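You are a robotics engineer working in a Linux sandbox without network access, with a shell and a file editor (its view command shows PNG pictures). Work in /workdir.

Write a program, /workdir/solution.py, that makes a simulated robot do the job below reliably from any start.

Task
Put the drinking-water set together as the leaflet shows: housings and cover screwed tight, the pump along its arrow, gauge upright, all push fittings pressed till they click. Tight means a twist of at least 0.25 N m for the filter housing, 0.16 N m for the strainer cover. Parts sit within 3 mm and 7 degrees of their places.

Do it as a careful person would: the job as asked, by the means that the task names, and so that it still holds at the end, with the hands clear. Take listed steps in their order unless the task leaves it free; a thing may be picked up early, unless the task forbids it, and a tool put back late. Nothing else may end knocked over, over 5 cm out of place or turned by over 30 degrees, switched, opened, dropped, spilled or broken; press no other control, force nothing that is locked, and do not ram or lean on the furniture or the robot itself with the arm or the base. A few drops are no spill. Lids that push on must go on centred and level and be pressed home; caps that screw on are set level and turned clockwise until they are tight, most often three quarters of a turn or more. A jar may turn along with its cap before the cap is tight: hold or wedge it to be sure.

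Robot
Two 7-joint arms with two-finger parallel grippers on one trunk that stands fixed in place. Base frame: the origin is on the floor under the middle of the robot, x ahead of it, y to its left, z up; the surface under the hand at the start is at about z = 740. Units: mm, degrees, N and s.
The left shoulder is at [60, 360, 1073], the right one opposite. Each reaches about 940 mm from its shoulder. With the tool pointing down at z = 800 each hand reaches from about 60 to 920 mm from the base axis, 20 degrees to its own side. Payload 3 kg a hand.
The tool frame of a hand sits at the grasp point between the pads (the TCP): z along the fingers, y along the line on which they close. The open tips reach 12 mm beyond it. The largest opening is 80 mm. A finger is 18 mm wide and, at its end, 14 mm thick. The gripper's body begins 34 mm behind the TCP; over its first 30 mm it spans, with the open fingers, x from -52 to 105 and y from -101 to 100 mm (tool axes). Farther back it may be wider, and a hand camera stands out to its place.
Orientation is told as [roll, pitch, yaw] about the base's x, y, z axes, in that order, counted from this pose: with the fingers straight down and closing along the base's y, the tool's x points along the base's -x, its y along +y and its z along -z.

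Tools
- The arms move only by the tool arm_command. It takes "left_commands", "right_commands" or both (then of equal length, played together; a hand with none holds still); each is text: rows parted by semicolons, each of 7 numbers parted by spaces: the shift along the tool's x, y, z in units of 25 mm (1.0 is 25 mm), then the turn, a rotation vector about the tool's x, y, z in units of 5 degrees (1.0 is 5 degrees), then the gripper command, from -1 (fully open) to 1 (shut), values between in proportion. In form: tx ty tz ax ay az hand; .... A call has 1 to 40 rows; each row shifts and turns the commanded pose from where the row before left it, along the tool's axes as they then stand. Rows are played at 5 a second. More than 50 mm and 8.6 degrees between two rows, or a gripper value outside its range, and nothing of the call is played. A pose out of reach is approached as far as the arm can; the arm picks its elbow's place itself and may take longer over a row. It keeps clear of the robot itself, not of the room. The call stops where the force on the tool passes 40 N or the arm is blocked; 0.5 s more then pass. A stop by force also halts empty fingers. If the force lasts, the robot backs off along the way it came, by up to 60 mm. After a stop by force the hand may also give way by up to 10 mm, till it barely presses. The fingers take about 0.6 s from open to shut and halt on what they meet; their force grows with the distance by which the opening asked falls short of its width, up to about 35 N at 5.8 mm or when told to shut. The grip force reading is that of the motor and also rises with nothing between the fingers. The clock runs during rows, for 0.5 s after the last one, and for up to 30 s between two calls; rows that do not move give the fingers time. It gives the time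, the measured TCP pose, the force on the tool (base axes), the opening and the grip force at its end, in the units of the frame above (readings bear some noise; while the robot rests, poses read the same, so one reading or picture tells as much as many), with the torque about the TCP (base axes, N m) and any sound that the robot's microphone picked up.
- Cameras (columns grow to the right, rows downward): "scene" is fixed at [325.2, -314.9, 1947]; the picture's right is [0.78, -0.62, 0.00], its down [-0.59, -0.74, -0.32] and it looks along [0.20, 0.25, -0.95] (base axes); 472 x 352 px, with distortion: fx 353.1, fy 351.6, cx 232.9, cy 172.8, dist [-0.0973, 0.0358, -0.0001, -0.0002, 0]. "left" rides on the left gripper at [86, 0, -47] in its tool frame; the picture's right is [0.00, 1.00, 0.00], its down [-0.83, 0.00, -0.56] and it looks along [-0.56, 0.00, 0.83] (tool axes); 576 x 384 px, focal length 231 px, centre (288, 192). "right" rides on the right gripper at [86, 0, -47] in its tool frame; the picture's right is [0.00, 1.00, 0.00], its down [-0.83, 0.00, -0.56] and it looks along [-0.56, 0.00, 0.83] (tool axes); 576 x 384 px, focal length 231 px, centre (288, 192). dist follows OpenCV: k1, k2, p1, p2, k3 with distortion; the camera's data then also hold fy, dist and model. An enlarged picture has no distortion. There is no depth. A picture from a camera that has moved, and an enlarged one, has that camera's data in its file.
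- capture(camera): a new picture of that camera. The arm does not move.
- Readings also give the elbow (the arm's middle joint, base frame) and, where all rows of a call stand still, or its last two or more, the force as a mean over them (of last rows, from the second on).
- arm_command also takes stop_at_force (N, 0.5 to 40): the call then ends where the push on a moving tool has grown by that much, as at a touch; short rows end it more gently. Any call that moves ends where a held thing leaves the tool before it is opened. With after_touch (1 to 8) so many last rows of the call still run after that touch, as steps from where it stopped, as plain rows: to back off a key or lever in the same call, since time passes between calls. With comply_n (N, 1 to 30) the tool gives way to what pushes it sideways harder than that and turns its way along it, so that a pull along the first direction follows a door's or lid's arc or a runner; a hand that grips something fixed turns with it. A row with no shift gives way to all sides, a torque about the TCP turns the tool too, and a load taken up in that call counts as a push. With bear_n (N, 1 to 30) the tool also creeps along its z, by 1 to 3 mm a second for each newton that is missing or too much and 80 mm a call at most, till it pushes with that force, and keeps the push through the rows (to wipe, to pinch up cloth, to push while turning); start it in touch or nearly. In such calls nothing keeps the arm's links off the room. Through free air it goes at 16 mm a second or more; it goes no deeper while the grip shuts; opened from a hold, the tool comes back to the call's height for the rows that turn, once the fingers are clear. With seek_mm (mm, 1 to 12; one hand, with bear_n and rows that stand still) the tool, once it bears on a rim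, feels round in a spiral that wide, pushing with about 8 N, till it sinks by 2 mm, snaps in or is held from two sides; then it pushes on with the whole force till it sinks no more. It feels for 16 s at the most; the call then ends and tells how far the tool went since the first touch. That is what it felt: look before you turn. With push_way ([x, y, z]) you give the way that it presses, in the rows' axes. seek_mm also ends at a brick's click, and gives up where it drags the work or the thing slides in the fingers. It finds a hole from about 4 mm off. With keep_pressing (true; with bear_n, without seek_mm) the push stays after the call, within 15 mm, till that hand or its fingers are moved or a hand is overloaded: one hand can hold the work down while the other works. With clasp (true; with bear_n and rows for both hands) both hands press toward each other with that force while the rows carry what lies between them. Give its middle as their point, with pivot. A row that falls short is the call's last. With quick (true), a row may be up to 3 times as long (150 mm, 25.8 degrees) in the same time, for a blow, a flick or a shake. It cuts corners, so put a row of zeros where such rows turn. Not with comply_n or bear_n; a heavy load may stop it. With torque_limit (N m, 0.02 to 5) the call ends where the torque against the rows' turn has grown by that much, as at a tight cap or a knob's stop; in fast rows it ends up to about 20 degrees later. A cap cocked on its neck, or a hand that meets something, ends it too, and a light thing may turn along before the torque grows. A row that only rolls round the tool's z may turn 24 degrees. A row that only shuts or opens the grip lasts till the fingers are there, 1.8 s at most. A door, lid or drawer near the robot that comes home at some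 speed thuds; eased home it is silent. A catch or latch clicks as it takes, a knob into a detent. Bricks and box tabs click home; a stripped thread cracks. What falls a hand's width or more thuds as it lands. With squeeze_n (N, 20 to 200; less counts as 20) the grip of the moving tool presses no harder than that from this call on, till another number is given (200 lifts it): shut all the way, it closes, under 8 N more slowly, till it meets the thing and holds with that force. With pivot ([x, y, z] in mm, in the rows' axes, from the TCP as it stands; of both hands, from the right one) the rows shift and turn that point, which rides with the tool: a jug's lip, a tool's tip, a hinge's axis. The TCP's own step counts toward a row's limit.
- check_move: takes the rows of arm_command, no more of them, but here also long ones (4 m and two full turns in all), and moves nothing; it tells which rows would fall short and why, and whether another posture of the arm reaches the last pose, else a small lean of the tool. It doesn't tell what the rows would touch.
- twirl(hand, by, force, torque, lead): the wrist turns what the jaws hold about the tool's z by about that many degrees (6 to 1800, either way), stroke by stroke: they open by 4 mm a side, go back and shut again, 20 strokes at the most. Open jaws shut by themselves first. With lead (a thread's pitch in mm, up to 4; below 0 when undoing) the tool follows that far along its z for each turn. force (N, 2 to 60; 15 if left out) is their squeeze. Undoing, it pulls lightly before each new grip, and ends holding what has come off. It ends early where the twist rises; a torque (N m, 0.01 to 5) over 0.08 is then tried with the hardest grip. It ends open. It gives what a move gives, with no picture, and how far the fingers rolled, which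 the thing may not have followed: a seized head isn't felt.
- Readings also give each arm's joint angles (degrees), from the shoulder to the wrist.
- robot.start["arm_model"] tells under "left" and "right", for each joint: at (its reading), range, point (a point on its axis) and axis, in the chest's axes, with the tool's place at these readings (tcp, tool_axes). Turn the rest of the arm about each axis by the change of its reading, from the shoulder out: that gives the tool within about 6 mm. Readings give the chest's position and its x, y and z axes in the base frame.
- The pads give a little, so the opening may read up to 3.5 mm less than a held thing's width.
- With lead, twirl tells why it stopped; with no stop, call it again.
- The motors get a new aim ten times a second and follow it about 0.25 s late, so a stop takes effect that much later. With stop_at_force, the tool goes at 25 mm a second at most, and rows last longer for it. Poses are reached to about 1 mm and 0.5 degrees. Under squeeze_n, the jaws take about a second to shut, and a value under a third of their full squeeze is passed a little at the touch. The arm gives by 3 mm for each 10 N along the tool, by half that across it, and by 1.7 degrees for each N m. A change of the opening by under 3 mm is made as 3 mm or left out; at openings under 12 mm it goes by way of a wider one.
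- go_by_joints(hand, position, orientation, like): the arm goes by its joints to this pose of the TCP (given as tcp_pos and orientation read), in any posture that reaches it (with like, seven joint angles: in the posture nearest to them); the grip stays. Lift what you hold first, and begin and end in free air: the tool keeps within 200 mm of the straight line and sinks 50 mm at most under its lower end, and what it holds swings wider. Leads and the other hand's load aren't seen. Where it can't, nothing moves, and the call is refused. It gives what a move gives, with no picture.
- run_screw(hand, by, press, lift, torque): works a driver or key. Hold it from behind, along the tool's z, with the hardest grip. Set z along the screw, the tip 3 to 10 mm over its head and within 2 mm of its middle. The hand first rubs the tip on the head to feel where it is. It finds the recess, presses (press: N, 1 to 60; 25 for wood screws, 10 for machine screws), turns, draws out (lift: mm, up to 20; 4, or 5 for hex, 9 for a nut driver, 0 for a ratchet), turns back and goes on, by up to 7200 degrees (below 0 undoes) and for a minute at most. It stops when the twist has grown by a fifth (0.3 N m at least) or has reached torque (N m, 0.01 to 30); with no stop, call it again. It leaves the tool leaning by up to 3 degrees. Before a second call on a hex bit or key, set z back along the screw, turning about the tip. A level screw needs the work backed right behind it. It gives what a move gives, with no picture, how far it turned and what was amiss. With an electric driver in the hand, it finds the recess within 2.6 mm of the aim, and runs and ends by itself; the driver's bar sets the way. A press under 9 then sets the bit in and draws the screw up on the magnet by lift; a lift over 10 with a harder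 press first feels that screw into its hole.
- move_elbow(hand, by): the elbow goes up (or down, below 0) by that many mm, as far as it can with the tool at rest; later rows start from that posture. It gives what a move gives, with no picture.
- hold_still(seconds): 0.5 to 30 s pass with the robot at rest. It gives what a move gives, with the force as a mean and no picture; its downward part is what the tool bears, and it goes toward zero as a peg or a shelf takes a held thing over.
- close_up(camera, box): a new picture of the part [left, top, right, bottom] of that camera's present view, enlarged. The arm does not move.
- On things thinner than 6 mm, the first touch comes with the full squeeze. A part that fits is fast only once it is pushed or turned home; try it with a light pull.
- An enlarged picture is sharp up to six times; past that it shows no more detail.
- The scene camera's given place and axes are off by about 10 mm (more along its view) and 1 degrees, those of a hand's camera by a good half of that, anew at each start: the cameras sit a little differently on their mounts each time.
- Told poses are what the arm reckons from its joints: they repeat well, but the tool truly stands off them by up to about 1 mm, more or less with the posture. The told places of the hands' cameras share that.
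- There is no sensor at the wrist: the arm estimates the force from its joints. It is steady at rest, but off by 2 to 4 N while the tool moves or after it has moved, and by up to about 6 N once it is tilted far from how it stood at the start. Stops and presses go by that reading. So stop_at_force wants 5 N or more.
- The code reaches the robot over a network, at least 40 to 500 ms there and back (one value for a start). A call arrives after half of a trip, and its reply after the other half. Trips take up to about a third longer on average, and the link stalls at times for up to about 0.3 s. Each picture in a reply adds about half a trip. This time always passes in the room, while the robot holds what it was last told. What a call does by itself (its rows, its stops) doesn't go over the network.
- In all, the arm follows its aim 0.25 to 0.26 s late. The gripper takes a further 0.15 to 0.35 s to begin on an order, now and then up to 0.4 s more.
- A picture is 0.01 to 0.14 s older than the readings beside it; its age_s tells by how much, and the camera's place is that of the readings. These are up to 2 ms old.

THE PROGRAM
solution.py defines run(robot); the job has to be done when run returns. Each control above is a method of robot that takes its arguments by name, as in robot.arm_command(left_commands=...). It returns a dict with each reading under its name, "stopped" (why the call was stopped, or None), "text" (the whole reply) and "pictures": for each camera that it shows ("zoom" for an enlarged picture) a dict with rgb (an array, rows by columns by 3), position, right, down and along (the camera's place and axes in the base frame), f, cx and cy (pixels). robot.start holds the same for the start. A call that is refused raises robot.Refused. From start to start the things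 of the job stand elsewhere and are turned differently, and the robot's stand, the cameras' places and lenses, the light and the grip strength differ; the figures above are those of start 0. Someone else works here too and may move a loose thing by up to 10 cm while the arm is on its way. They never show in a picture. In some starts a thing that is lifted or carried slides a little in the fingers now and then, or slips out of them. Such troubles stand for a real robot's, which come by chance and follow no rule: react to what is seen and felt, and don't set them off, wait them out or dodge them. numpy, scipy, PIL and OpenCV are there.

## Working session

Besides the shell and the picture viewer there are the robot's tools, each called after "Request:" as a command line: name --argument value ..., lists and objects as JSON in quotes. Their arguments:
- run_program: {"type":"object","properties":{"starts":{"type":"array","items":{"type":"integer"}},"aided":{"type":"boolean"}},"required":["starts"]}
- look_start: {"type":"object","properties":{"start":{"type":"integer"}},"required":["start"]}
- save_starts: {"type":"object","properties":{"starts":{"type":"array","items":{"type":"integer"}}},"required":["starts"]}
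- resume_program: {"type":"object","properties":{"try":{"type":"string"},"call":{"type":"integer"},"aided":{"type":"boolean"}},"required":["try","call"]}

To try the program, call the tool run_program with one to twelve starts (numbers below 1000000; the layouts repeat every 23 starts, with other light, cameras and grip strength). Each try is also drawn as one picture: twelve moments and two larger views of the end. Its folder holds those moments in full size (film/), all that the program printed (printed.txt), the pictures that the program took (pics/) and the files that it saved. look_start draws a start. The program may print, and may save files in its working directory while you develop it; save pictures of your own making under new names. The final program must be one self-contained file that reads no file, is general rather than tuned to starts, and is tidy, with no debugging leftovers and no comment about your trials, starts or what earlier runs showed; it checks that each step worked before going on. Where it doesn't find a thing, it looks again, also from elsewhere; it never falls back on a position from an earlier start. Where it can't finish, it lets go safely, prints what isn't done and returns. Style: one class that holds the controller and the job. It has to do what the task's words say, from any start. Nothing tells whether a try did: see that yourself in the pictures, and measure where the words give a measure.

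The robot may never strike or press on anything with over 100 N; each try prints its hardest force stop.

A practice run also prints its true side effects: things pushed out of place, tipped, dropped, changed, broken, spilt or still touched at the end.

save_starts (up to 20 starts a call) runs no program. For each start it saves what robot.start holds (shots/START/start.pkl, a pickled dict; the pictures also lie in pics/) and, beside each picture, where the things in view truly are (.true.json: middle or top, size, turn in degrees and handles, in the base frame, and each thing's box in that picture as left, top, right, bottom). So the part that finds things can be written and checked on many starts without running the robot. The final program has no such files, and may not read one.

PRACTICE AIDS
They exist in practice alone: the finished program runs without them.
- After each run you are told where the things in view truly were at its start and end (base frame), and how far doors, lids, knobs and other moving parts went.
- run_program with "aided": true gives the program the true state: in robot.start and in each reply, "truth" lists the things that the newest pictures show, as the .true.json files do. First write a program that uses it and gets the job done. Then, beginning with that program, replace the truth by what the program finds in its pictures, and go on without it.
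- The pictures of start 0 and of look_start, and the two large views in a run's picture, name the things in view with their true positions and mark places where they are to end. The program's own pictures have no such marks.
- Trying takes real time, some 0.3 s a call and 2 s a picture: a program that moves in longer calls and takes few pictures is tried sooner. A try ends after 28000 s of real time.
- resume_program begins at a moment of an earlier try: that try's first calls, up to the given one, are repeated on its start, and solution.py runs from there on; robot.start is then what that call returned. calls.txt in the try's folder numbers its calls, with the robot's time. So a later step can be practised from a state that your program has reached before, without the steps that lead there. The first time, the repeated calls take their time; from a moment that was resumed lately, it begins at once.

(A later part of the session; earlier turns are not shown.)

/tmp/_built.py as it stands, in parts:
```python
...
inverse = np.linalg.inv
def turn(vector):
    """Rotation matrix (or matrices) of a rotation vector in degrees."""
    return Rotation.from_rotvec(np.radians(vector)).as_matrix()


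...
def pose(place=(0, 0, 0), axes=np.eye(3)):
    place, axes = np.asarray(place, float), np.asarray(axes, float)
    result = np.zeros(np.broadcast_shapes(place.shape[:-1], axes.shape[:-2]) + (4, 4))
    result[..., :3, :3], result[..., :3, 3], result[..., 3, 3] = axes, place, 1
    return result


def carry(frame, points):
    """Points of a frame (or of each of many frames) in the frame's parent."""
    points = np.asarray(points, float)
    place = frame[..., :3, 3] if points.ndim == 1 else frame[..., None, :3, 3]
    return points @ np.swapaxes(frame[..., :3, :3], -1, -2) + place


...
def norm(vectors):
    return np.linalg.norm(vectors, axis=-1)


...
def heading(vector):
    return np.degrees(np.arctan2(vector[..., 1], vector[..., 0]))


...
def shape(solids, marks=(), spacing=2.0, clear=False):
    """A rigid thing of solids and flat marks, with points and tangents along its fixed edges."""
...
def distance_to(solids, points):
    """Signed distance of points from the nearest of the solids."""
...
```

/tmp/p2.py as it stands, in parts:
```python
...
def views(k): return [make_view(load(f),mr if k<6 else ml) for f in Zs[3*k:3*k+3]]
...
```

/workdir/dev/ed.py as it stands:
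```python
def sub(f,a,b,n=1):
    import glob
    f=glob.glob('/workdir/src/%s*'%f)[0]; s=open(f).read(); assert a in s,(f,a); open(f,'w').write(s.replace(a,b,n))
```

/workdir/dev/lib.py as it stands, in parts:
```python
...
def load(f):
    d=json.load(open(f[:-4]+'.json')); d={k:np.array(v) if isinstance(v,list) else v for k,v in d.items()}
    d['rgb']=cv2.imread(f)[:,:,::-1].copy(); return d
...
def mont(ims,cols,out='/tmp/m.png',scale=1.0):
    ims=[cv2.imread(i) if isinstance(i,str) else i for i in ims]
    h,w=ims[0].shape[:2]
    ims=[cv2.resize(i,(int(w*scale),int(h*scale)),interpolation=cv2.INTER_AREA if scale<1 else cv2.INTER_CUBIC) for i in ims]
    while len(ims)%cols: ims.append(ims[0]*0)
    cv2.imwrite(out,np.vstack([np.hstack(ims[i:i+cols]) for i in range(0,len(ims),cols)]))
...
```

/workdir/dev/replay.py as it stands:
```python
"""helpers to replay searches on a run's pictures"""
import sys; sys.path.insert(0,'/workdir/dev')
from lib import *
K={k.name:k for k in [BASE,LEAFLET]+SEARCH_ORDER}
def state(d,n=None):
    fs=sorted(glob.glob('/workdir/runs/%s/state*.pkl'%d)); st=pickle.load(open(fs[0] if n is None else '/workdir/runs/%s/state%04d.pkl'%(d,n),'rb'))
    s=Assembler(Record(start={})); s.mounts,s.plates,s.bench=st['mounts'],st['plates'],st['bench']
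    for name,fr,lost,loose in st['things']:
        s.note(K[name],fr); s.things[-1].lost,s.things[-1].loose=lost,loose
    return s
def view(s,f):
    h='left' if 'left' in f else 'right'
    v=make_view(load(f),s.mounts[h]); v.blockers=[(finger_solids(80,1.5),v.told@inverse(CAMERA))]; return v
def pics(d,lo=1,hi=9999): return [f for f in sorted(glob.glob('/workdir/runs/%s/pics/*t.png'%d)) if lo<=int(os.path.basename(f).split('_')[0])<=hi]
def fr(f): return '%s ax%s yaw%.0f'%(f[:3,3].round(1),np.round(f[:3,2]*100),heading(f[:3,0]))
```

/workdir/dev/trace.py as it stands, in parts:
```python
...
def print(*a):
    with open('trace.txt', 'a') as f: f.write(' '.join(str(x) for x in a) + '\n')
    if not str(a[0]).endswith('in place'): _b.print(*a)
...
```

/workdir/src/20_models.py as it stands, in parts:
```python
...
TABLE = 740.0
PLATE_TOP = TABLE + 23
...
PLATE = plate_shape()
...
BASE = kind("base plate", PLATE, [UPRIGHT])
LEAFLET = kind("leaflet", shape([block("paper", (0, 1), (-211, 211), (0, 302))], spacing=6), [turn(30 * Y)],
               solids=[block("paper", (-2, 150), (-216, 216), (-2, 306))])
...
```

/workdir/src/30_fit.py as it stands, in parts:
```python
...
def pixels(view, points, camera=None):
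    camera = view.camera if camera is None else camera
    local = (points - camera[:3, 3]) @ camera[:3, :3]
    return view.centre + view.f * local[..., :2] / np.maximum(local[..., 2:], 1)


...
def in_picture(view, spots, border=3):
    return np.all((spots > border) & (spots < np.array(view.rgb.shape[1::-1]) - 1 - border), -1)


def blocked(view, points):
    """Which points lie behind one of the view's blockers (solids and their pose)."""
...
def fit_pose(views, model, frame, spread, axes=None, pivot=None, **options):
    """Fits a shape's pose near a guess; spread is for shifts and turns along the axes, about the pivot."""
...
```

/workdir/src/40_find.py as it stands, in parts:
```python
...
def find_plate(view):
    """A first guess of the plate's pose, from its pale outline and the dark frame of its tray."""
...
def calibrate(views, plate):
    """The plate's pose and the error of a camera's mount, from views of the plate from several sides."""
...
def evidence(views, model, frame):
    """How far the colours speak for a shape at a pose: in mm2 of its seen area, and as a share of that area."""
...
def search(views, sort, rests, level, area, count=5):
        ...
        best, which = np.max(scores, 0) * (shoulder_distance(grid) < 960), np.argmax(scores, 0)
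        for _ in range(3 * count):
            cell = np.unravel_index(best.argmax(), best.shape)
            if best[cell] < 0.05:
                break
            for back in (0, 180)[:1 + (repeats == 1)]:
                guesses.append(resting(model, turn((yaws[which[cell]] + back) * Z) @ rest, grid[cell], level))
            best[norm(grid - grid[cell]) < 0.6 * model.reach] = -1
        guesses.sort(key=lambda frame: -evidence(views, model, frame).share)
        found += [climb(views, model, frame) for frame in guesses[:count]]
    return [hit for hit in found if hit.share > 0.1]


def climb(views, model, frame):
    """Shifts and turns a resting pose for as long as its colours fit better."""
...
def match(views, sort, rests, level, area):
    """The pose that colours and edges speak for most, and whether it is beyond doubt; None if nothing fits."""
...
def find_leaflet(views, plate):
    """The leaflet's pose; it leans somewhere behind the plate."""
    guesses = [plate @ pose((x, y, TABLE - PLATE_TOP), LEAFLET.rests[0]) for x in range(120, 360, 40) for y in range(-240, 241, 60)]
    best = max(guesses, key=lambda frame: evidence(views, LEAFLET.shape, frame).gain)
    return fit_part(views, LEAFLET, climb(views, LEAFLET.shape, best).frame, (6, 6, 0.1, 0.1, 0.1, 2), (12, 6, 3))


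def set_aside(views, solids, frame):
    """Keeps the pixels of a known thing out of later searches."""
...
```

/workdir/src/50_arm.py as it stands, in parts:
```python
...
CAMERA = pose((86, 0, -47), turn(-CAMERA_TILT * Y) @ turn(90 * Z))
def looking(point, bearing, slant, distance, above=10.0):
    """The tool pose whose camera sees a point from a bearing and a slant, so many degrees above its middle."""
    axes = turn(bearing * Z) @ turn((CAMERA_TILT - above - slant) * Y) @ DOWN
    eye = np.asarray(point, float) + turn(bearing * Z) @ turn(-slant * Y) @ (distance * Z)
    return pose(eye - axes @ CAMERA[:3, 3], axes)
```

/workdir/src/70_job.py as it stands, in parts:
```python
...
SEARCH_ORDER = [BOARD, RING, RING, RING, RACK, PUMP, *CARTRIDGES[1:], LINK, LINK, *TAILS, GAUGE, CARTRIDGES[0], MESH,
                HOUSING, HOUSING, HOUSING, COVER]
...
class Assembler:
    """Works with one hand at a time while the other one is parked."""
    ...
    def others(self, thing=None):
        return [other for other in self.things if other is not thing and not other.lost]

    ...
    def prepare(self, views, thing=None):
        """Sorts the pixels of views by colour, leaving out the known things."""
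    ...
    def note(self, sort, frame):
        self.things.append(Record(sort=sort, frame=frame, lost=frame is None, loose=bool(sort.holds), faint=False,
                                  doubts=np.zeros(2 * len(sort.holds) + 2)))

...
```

```bash
cd /workdir && python3 - <<'E'
import sys,re; sys.path.insert(0,'dev')
from ed import sub
sub('70','''        tools, extras, views = np.array([looking(point, *way) for way in ways]), ways[:, 1] / 30 + ways[:, 2] / 100, []
''','''        tools, views = np.array([looking(point, *way) for way in ways]), []
        target = Record(camera=pose(np.append(point[:2], TABLE + 12)), blockers=[(other.sort.solids, other.frame) for other in self.others()])
        extras = ways[:, 1] / 30 + ways[:, 2] / 100 + 4 * blocked(target, (tools @ CAMERA)[:, :3, 3])
''')
E
cat > dev/resurvey.py <<'E'
"""replays the survey's searches on the pictures of earlier runs"""
import sys; sys.path.insert(0,'/workdir/dev')
from replay import *
for d in sys.argv[1:]:
    t0=time.time(); fs=pics(d,1,45); R=[f for f in fs if 'right' in f][:8]; L=[f for f in fs if 'left' in f][:7]
    s=Assembler(Record(start={})); old=glob.glob('/workdir/runs/%s/state*.pkl'%d); old=state(d) if old else None
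    v=view(s,R[0]); found=fit_pose([v], PLATE, find_plate(v), (10, 10, 6, 0.7, 0.7, 1.2), spans=(20, 10, 5, 3), guesses=1500)
    plate=pose(np.append(found.frame[:2, 3], PLATE_TOP), turn(heading(found.frame[:3, 0]) * Z)); V=[]; out='%s plate %.2f'%(d,found.score)
    for h,F in (('right',R[1:]),('left',L)):
        g=calibrate([view(s,f) for f in F],plate); s.mounts[h],s.plates[h]=g.mount,g.plate; V+=[view(s,f) for f in F[:4]]
    s.bench = plate[:2, 3] + np.array([(-410, -675), (420, 675)]); s.note(BASE,s.plates['right']); s.note(LEAFLET,find_leaflet(s.prepare(V),plate).frame); s.prepare(V)
    low=(9,)
    for sort in SEARCH_ORDER:
        h=match(V,sort,sort.rests[:1+sort.shape.clear],sort.level,s.bench)
        if h is None: out+=' | NONE '+sort.name; continue
        mid=carry(h.frame,sort.shape.middle); dist=0
        if old: dist=min([norm(carry(t.frame,sort.shape.middle)-mid) for t in old.things if t.sort is sort and t.frame is not None],default=99)
        if not h.sure or dist>3 or not old: out+=' | %s %s %.2f %.2f d%.0f %s'%(sort.name,h.sure,h.share,h.score,dist,mid.round())
        elif not sort.shape.clear: low=min(low,(round(h.share+h.score,2),round(h.score,2),sort.name))
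        if h.sure: set_aside(V,sort.solids,h.frame)
        s.note(sort,h.frame if h.sure else None)
    print(out,'| low',low[::-1],'%.0fs'%(time.time()-t0),flush=True)
    if not old: pickle.dump([(t.sort.name,t.frame) for t in s.things],open('/workdir/dev/found/%s.pkl'%d.split('start')[1],'wb'))
E
(python3 dev/resurvey.py 040_start19 040_start11 040_start14 040_start15 040_start16 040_start17 040_start21 035_start2 035_start5 > /tmp/s1.txt 2>&1 & python3 dev/resurvey.py 039_start1 039_start4 039_start6 039_start8 039_start9 039_start10 035_start7 035_start12 > /tmp/s2.txt 2>&1; wait; cat /tmp/s1.txt /tmp/s2.txt | sed 's/np.float64//g')
```

```text
040_start19 plate 0.61 | board True 0.88 0.85 d0 [ 581. -588.  749.] | seal ring True 0.72 0.76 d0 [575. 188. 750.] | seal ring True 0.75 0.72 d0 [665. 182. 750.] | seal ring True 0.70 0.64 d0 [755. 177. 750.] | rack True 0.28 0.65 d0 [663. 183. 744.] | pump True 0.54 0.58 d0 [ 694. -552.  765.] | black cartridge True 0.73 0.84 d0 [479. 207. 775.] | orange cartridge True 0.42 0.82 d0 [ 480. -149.  775.] | link pipe True 0.37 0.51 d0 [ 471. -371.  748.] | link pipe True 0.36 0.51 d0 [ 443. -586.  748.] | blue hose tail True 0.38 0.35 d0 [ 652. -446.  747.] | green hose tail True 0.29 0.42 d0 [666. -75. 749.] | gauge True 0.39 0.59 d0 [ 834. -596.  761.] | white cartridge True 0.41 0.71 d0 [ 777. -179.  775.] | strainer mesh True 0.79 0.65 d0 [734.  77. 757.] | filter housing True 0.88 0.41 d0 [434. -31. 767.] | filter housing True 0.86 0.41 d0 [ 739. -671.  768.] | filter housing True 0.84 0.39 d0 [ 783. -432.  768.] | strainer cover True 0.90 0.39 d0 [709.  12. 760.] | low (9,) 20s
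040_start11 plate 0.57 | low ('gauge', (0.51), (0.89)) 23s
040_start14 plate 0.59 | rack True 0.18 0.60 d99 [594. 345. 744.] | filter housing True 0.80 0.31 d5 [851. 424. 767.] | low ('green hose tail', (0.36), (0.82)) 29s
040_start15 plate 0.56 | blue hose tail True 0.48 0.36 d364 [712. 228. 748.] | filter housing True 0.87 0.31 d4 [882. 365. 767.] | low ('link pipe', (0.36), (0.73)) 31s
040_start16 plate 0.50 | low ('blue hose tail', (0.48), (0.86)) 28s
040_start17 plate 0.57 | filter housing False 0.35 0.30 d1 [ 961. -411.  768.] | low ('blue hose tail', (0.4), (0.86)) 29s
040_start21 plate 0.58 | low ('gauge', (0.52), (0.92)) 30s
035_start2 plate 0.56 | low ('gauge', (0.44), (0.81)) 33s
035_start5 plate 0.60 | low ('green hose tail', (0.5), (0.81)) 27s
039_start1 plate 0.49 | filter housing True 0.77 0.31 d4 [ 798. -227.  768.] | low ('gauge', (0.43), (0.77)) 27s
039_start4 plate 0.50 | blue hose tail True 0.50 0.35 d682 [663. 128. 748.] | green hose tail True 0.63 0.35 d99 [ 574. -182.  748.] | low ('gauge', (0.46), (0.72)) 23s
039_start6 plate 0.59 | low ('gauge', (0.55), (0.91)) 31s
039_start8 plate 0.51 | pump True 0.46 0.54 d99 [ 437. -285.  764.] | low ('gauge', (0.5), (0.88)) 30s
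039_start9 plate 0.51 | low ('gauge', (0.48), (0.87)) 30s
039_start10 plate 0.64 | filter housing True 0.89 0.36 d5 [ 819. -386.  768.] | low ('pump', (0.47), (0.88)) 29s
035_start7 plate 0.55 | low ('gauge', (0.53), (0.98)) 28s
035_start12 plate 0.58 | rack True 0.29 0.56 d15 [740. 396. 743.] | low ('gauge', (0.46), (0.84)) 31s
```

```bash
cd /workdir && python3 - <<'E'
import sys,re; sys.path.insert(0,'dev')
from ed import sub
sub('40','''        guesses.sort(key=lambda frame: -evidence(views, model, frame).share)
        found += [climb(views, model, frame) for frame in guesses[:count]]
    return [hit for hit in found if hit.share > 0.1]
''','''        guesses = sorted((frame for frame in guesses if gap(views[0], model, frame) > -12), key=lambda frame: -evidence(views, model, frame).share)
        found += [climb(views, model, frame) for frame in guesses[:count]]
    return [hit for hit in found if hit.share > 0.1 and gap(views[0], model, hit.frame) > -6]


def gap(view, model, frame):
    """How far a shape at a pose keeps from the view's blockers."""
    return min(distance_to(solids, carry(inverse(place) @ frame, model.hull)).min() for solids, place in view.blockers)
''')
E
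rm dev/found/19.pkl; (python3 dev/resurvey.py 040_start19 040_start15  040_start14 > /tmp/s1.txt 2>&1 & python3 dev/resurvey.py 039_start4 039_start10 035_start12 > /tmp/s2.txt 2>&1; wait; cat /tmp/s1.txt /tmp/s2.txt | sed 's/np.float64//g'); python3 dev/sim.py 19
```

```text
040_start19 plate 0.61 | board True 0.88 0.85 d0 [ 581. -588.  749.] | seal ring True 0.72 0.76 d0 [575. 188. 750.] | seal ring True 0.75 0.72 d0 [665. 182. 750.] | seal ring True 0.70 0.64 d0 [755. 177. 750.] | rack True 0.28 0.65 d0 [663. 183. 744.] | pump True 0.54 0.58 d0 [ 694. -552.  765.] | black cartridge True 0.73 0.84 d0 [479. 207. 775.] | orange cartridge True 0.42 0.82 d0 [ 480. -149.  775.] | link pipe True 0.37 0.51 d0 [ 471. -371.  748.] | link pipe True 0.36 0.51 d0 [ 443. -586.  748.] | blue hose tail True 0.38 0.35 d0 [ 652. -446.  747.] | green hose tail False 0.16 0.48 d0 [ 808. -373.  748.] | gauge True 0.39 0.59 d0 [ 834. -596.  761.] | white cartridge True 0.41 0.71 d0 [ 777. -179.  775.] | strainer mesh True 0.79 0.65 d0 [734.  77. 757.] | filter housing True 0.88 0.41 d0 [434. -31. 767.] | filter housing True 0.86 0.41 d0 [ 739. -671.  768.] | filter housing True 0.84 0.39 d0 [ 783. -432.  768.] | strainer cover True 0.90 0.39 d0 [709.  12. 760.] | low (9,) 23s
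040_start15 plate 0.56 | filter housing True 0.87 0.31 d4 [882. 365. 767.] | low ('link pipe', (0.36), (0.73)) 31s
040_start14 plate 0.59 | rack True 0.18 0.60 d99 [594. 345. 744.] | filter housing True 0.80 0.31 d5 [851. 424. 767.] | low ('green hose tail', (0.36), (0.82)) 30s
039_start4 plate 0.50 | NONE blue hose tail | green hose tail True 0.63 0.35 d99 [ 574. -182.  748.] | low ('gauge', (0.46), (0.72)) 26s
039_start10 plate 0.64 | filter housing True 0.89 0.36 d5 [ 819. -386.  768.] | low ('pump', (0.47), (0.88)) 28s
035_start12 plate 0.58 | rack True 0.29 0.56 d15 [740. 396. 743.] | low ('gauge', (0.46), (0.84)) 31s
looking for the green hose tailTraceback (most recent call last):
  File "/workdir/dev/sim.py", line 20, in <module>
    try: s.mount(st)
         ~~~~~~~^^^^
  File "/tmp/_built.py", line 1717, in mount
    self.seek(things[0])
    ~~~~~~~~~^^^^^^^^^^^
  File "/tmp/_built.py", line 1407, in seek
    views += self.prepare(self.overview(hand, self.plates[hand][:3, 3]), thing)
                          ~~~~~~~~~~~~~^^^^^^^^^^^^^^^^^^^^^^^^^^^^^^^^
  File "/tmp/_built.py", line 1328, in overview
    self.go(tools[possible.argmax()], 80.0)
    ~~~~~~~^^^^^^^^^^^^^^^^^^^^^^^^^^^^^^^^
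  File "/tmp/_built.py", line 1233, in go
    openings = [self.read("grip_width")] + [opening] * (opening is not None)
                ~~~~~~~~~^^^^^^^^^^^^^^
  File "/tmp/_built.py", line 1191, in read
    return np.array(self.now[f"{self.hand}_{name}"])
                    ~~~~~~~~^^^^^^^^^^^^^^^^^^^^^^^
KeyError: 'left_grip_width'
```

```bash
cd /workdir && grep -h "tail" runs/039_start4/printed.txt | head -8 | cut -c1-150; cat > /tmp/t.py <<'E'
import sys; sys.path.insert(0,'/workdir/dev')
from replay import *
s=state('039_start4'); print([ (t.sort.name,t.frame is not None and fr(t.frame)) for t in s.things if 'tail' in t.sort.name])
d=json.load(open('shots/4/pics/000_scene.true.json')); print([(t['name'],t['centre'],t['yaw']) for t in d['things'] if 'tail' in t['name']])
P=[np.array(t['centre']) for t in d['things'] if 'blue' in t['name']][0]
ims=[]
def crop(v,P,k=5):
    c=pixels(v,P).astype(int)
    if not in_picture(v,c): return
    im=cv2.copyMakeBorder(np.uint8(v.rgb[:,:,::-1]),100,100,100,100,0); ims.append(cv2.resize(im[c[1]+60:c[1]+140,c[0]+60:c[0]+140],None,fx=k,fy=k,interpolation=cv2.INTER_CUBIC))
for f in pics('039_start4',5,14)[:4]: crop(view(s,f),P)
while len(ims)<4: ims.append(ims[0]*0)
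for f in pics('040_start19',5,22): crop(view(s,f),np.array([808,-373,749.]))
mont(ims,4)
E
python3 /tmp/t.py
```

```text
  match blue hose tail 0.28 0.43 True [ 786.1 -518.7  749.1] ax[ 10. -99.  -0.] yaw96
  match green hose tail 0.63 0.31 False [ 568.2 -204.1  748.5] ax[24. 97. -0.] yaw-105
  match green hose tail 0.54 0.30 False [ 567.5 -204.6  748.7] ax[26. 97. -0.] yaw-105
    blue hose tail [ 786.1 -518.7  749.1] ax[ 10. -99.  -0.] yaw96
    green hose tail None
> mount t=2776 c=1397 14 blue hose tail
  > bring t=2776 c=1397 blue hose tail right 0>0 mode 39 cost 7.2 last False from [ 786.1 -518.7  749.1] ax[ 10. -99.  -0.] yaw96 to [399.6 211.8 749.
  > bring t=2817 c=1423 blue hose tail left 50h>40l mode 2 cost 2.5 last True from [399.6 211.8 749. ] ax[ 87. -50.   0.] yaw-30 to [712.6 102.4 773.9
[('blue hose tail', '[ 786.1 -518.7  749.1] ax[ 10. -99.  -0.] yaw96'), ('green hose tail', False)]
[('blue hose tail', [787.0, -542.0, 749.0], 7.0), ('green hose tail', [573.0, -182.0, 749.0], 164.0)]
```

View /tmp/m.png

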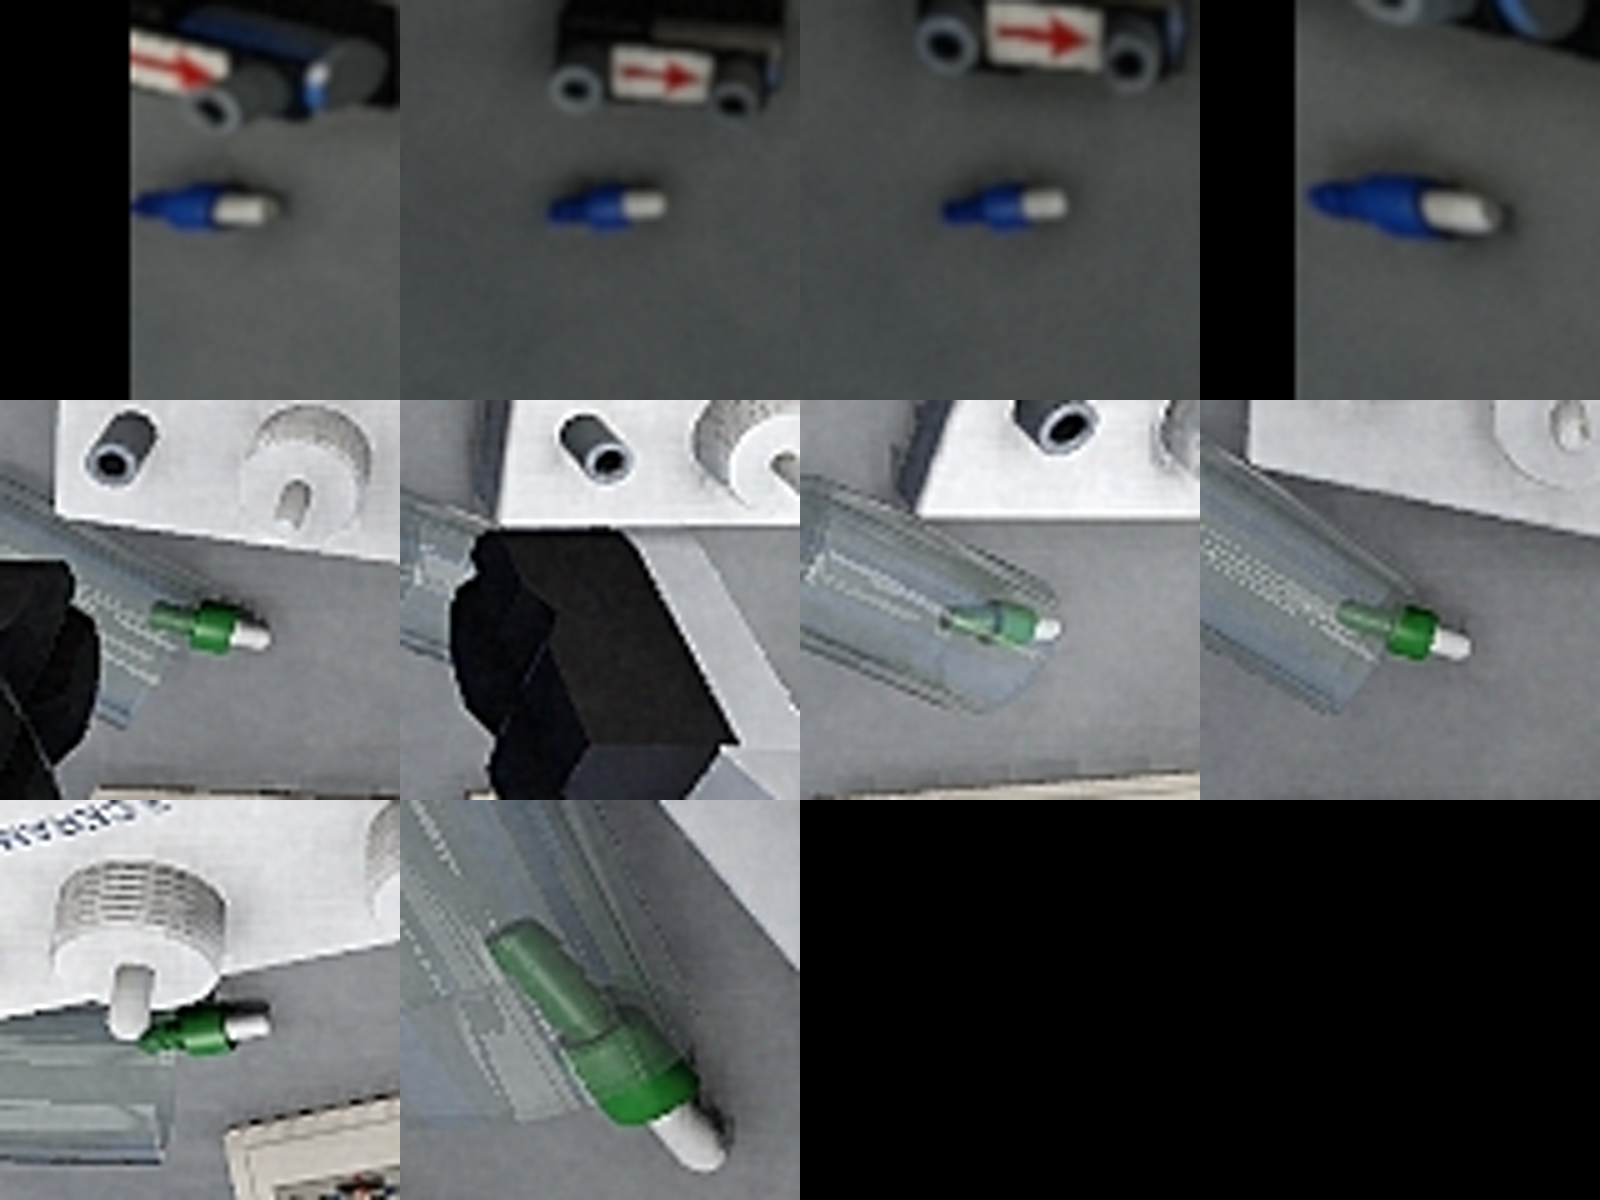

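```bash
cd /workdir; ls; wc -l src/*.py; ls dev runs
```

```text
__pycache__
dev
pics
runs
shots
solution.py
src
start0
   13 src/00_head.py
  190 src/10_geom.py
  170 src/20_models.py
  138 src/30_fit.py
  274 src/40_find.py
  112 src/50_arm.py
  268 src/60_room.py
  588 src/70_job.py
 1753 total
dev:
an.py
ba.py
base.py
brute.py
cal.pkl
e1.py
e2.py
ed.py
exp_base.py
fm.py
found
gt.pkl
lib.py
mk.py
mk.sh
mont.py
reach.py
replay.py
resurvey.py
sim.py
trace.py

runs:
003_start1
004_start0
005_start0
006_start0
007_start0
008_start0
009_start1
010_start12
010_start13
010_start18
010_start2
010_start20
010_start22
010_start3
010_start5
010_start6
010_start7
011_start0
012_start0
013_start0
014_start0
015_start0
016_start0
017_start0
018_start0
019_start0
020_start0
021_start0
022_start0
023_start0
024_start0
025_start0
026_start0
027_start0
028_start0
029_start0
030_start0
031_start0
032_start0
033_start0
034_start0
035_start12
035_start2
035_start5
035_start7
036_start5
037_start12
038_start12
039_start1
039_start10
039_start4
039_start6
039_start8
039_start9
040_start11
040_start14
040_start15
040_start16
040_start17
040_start19
040_start21
```

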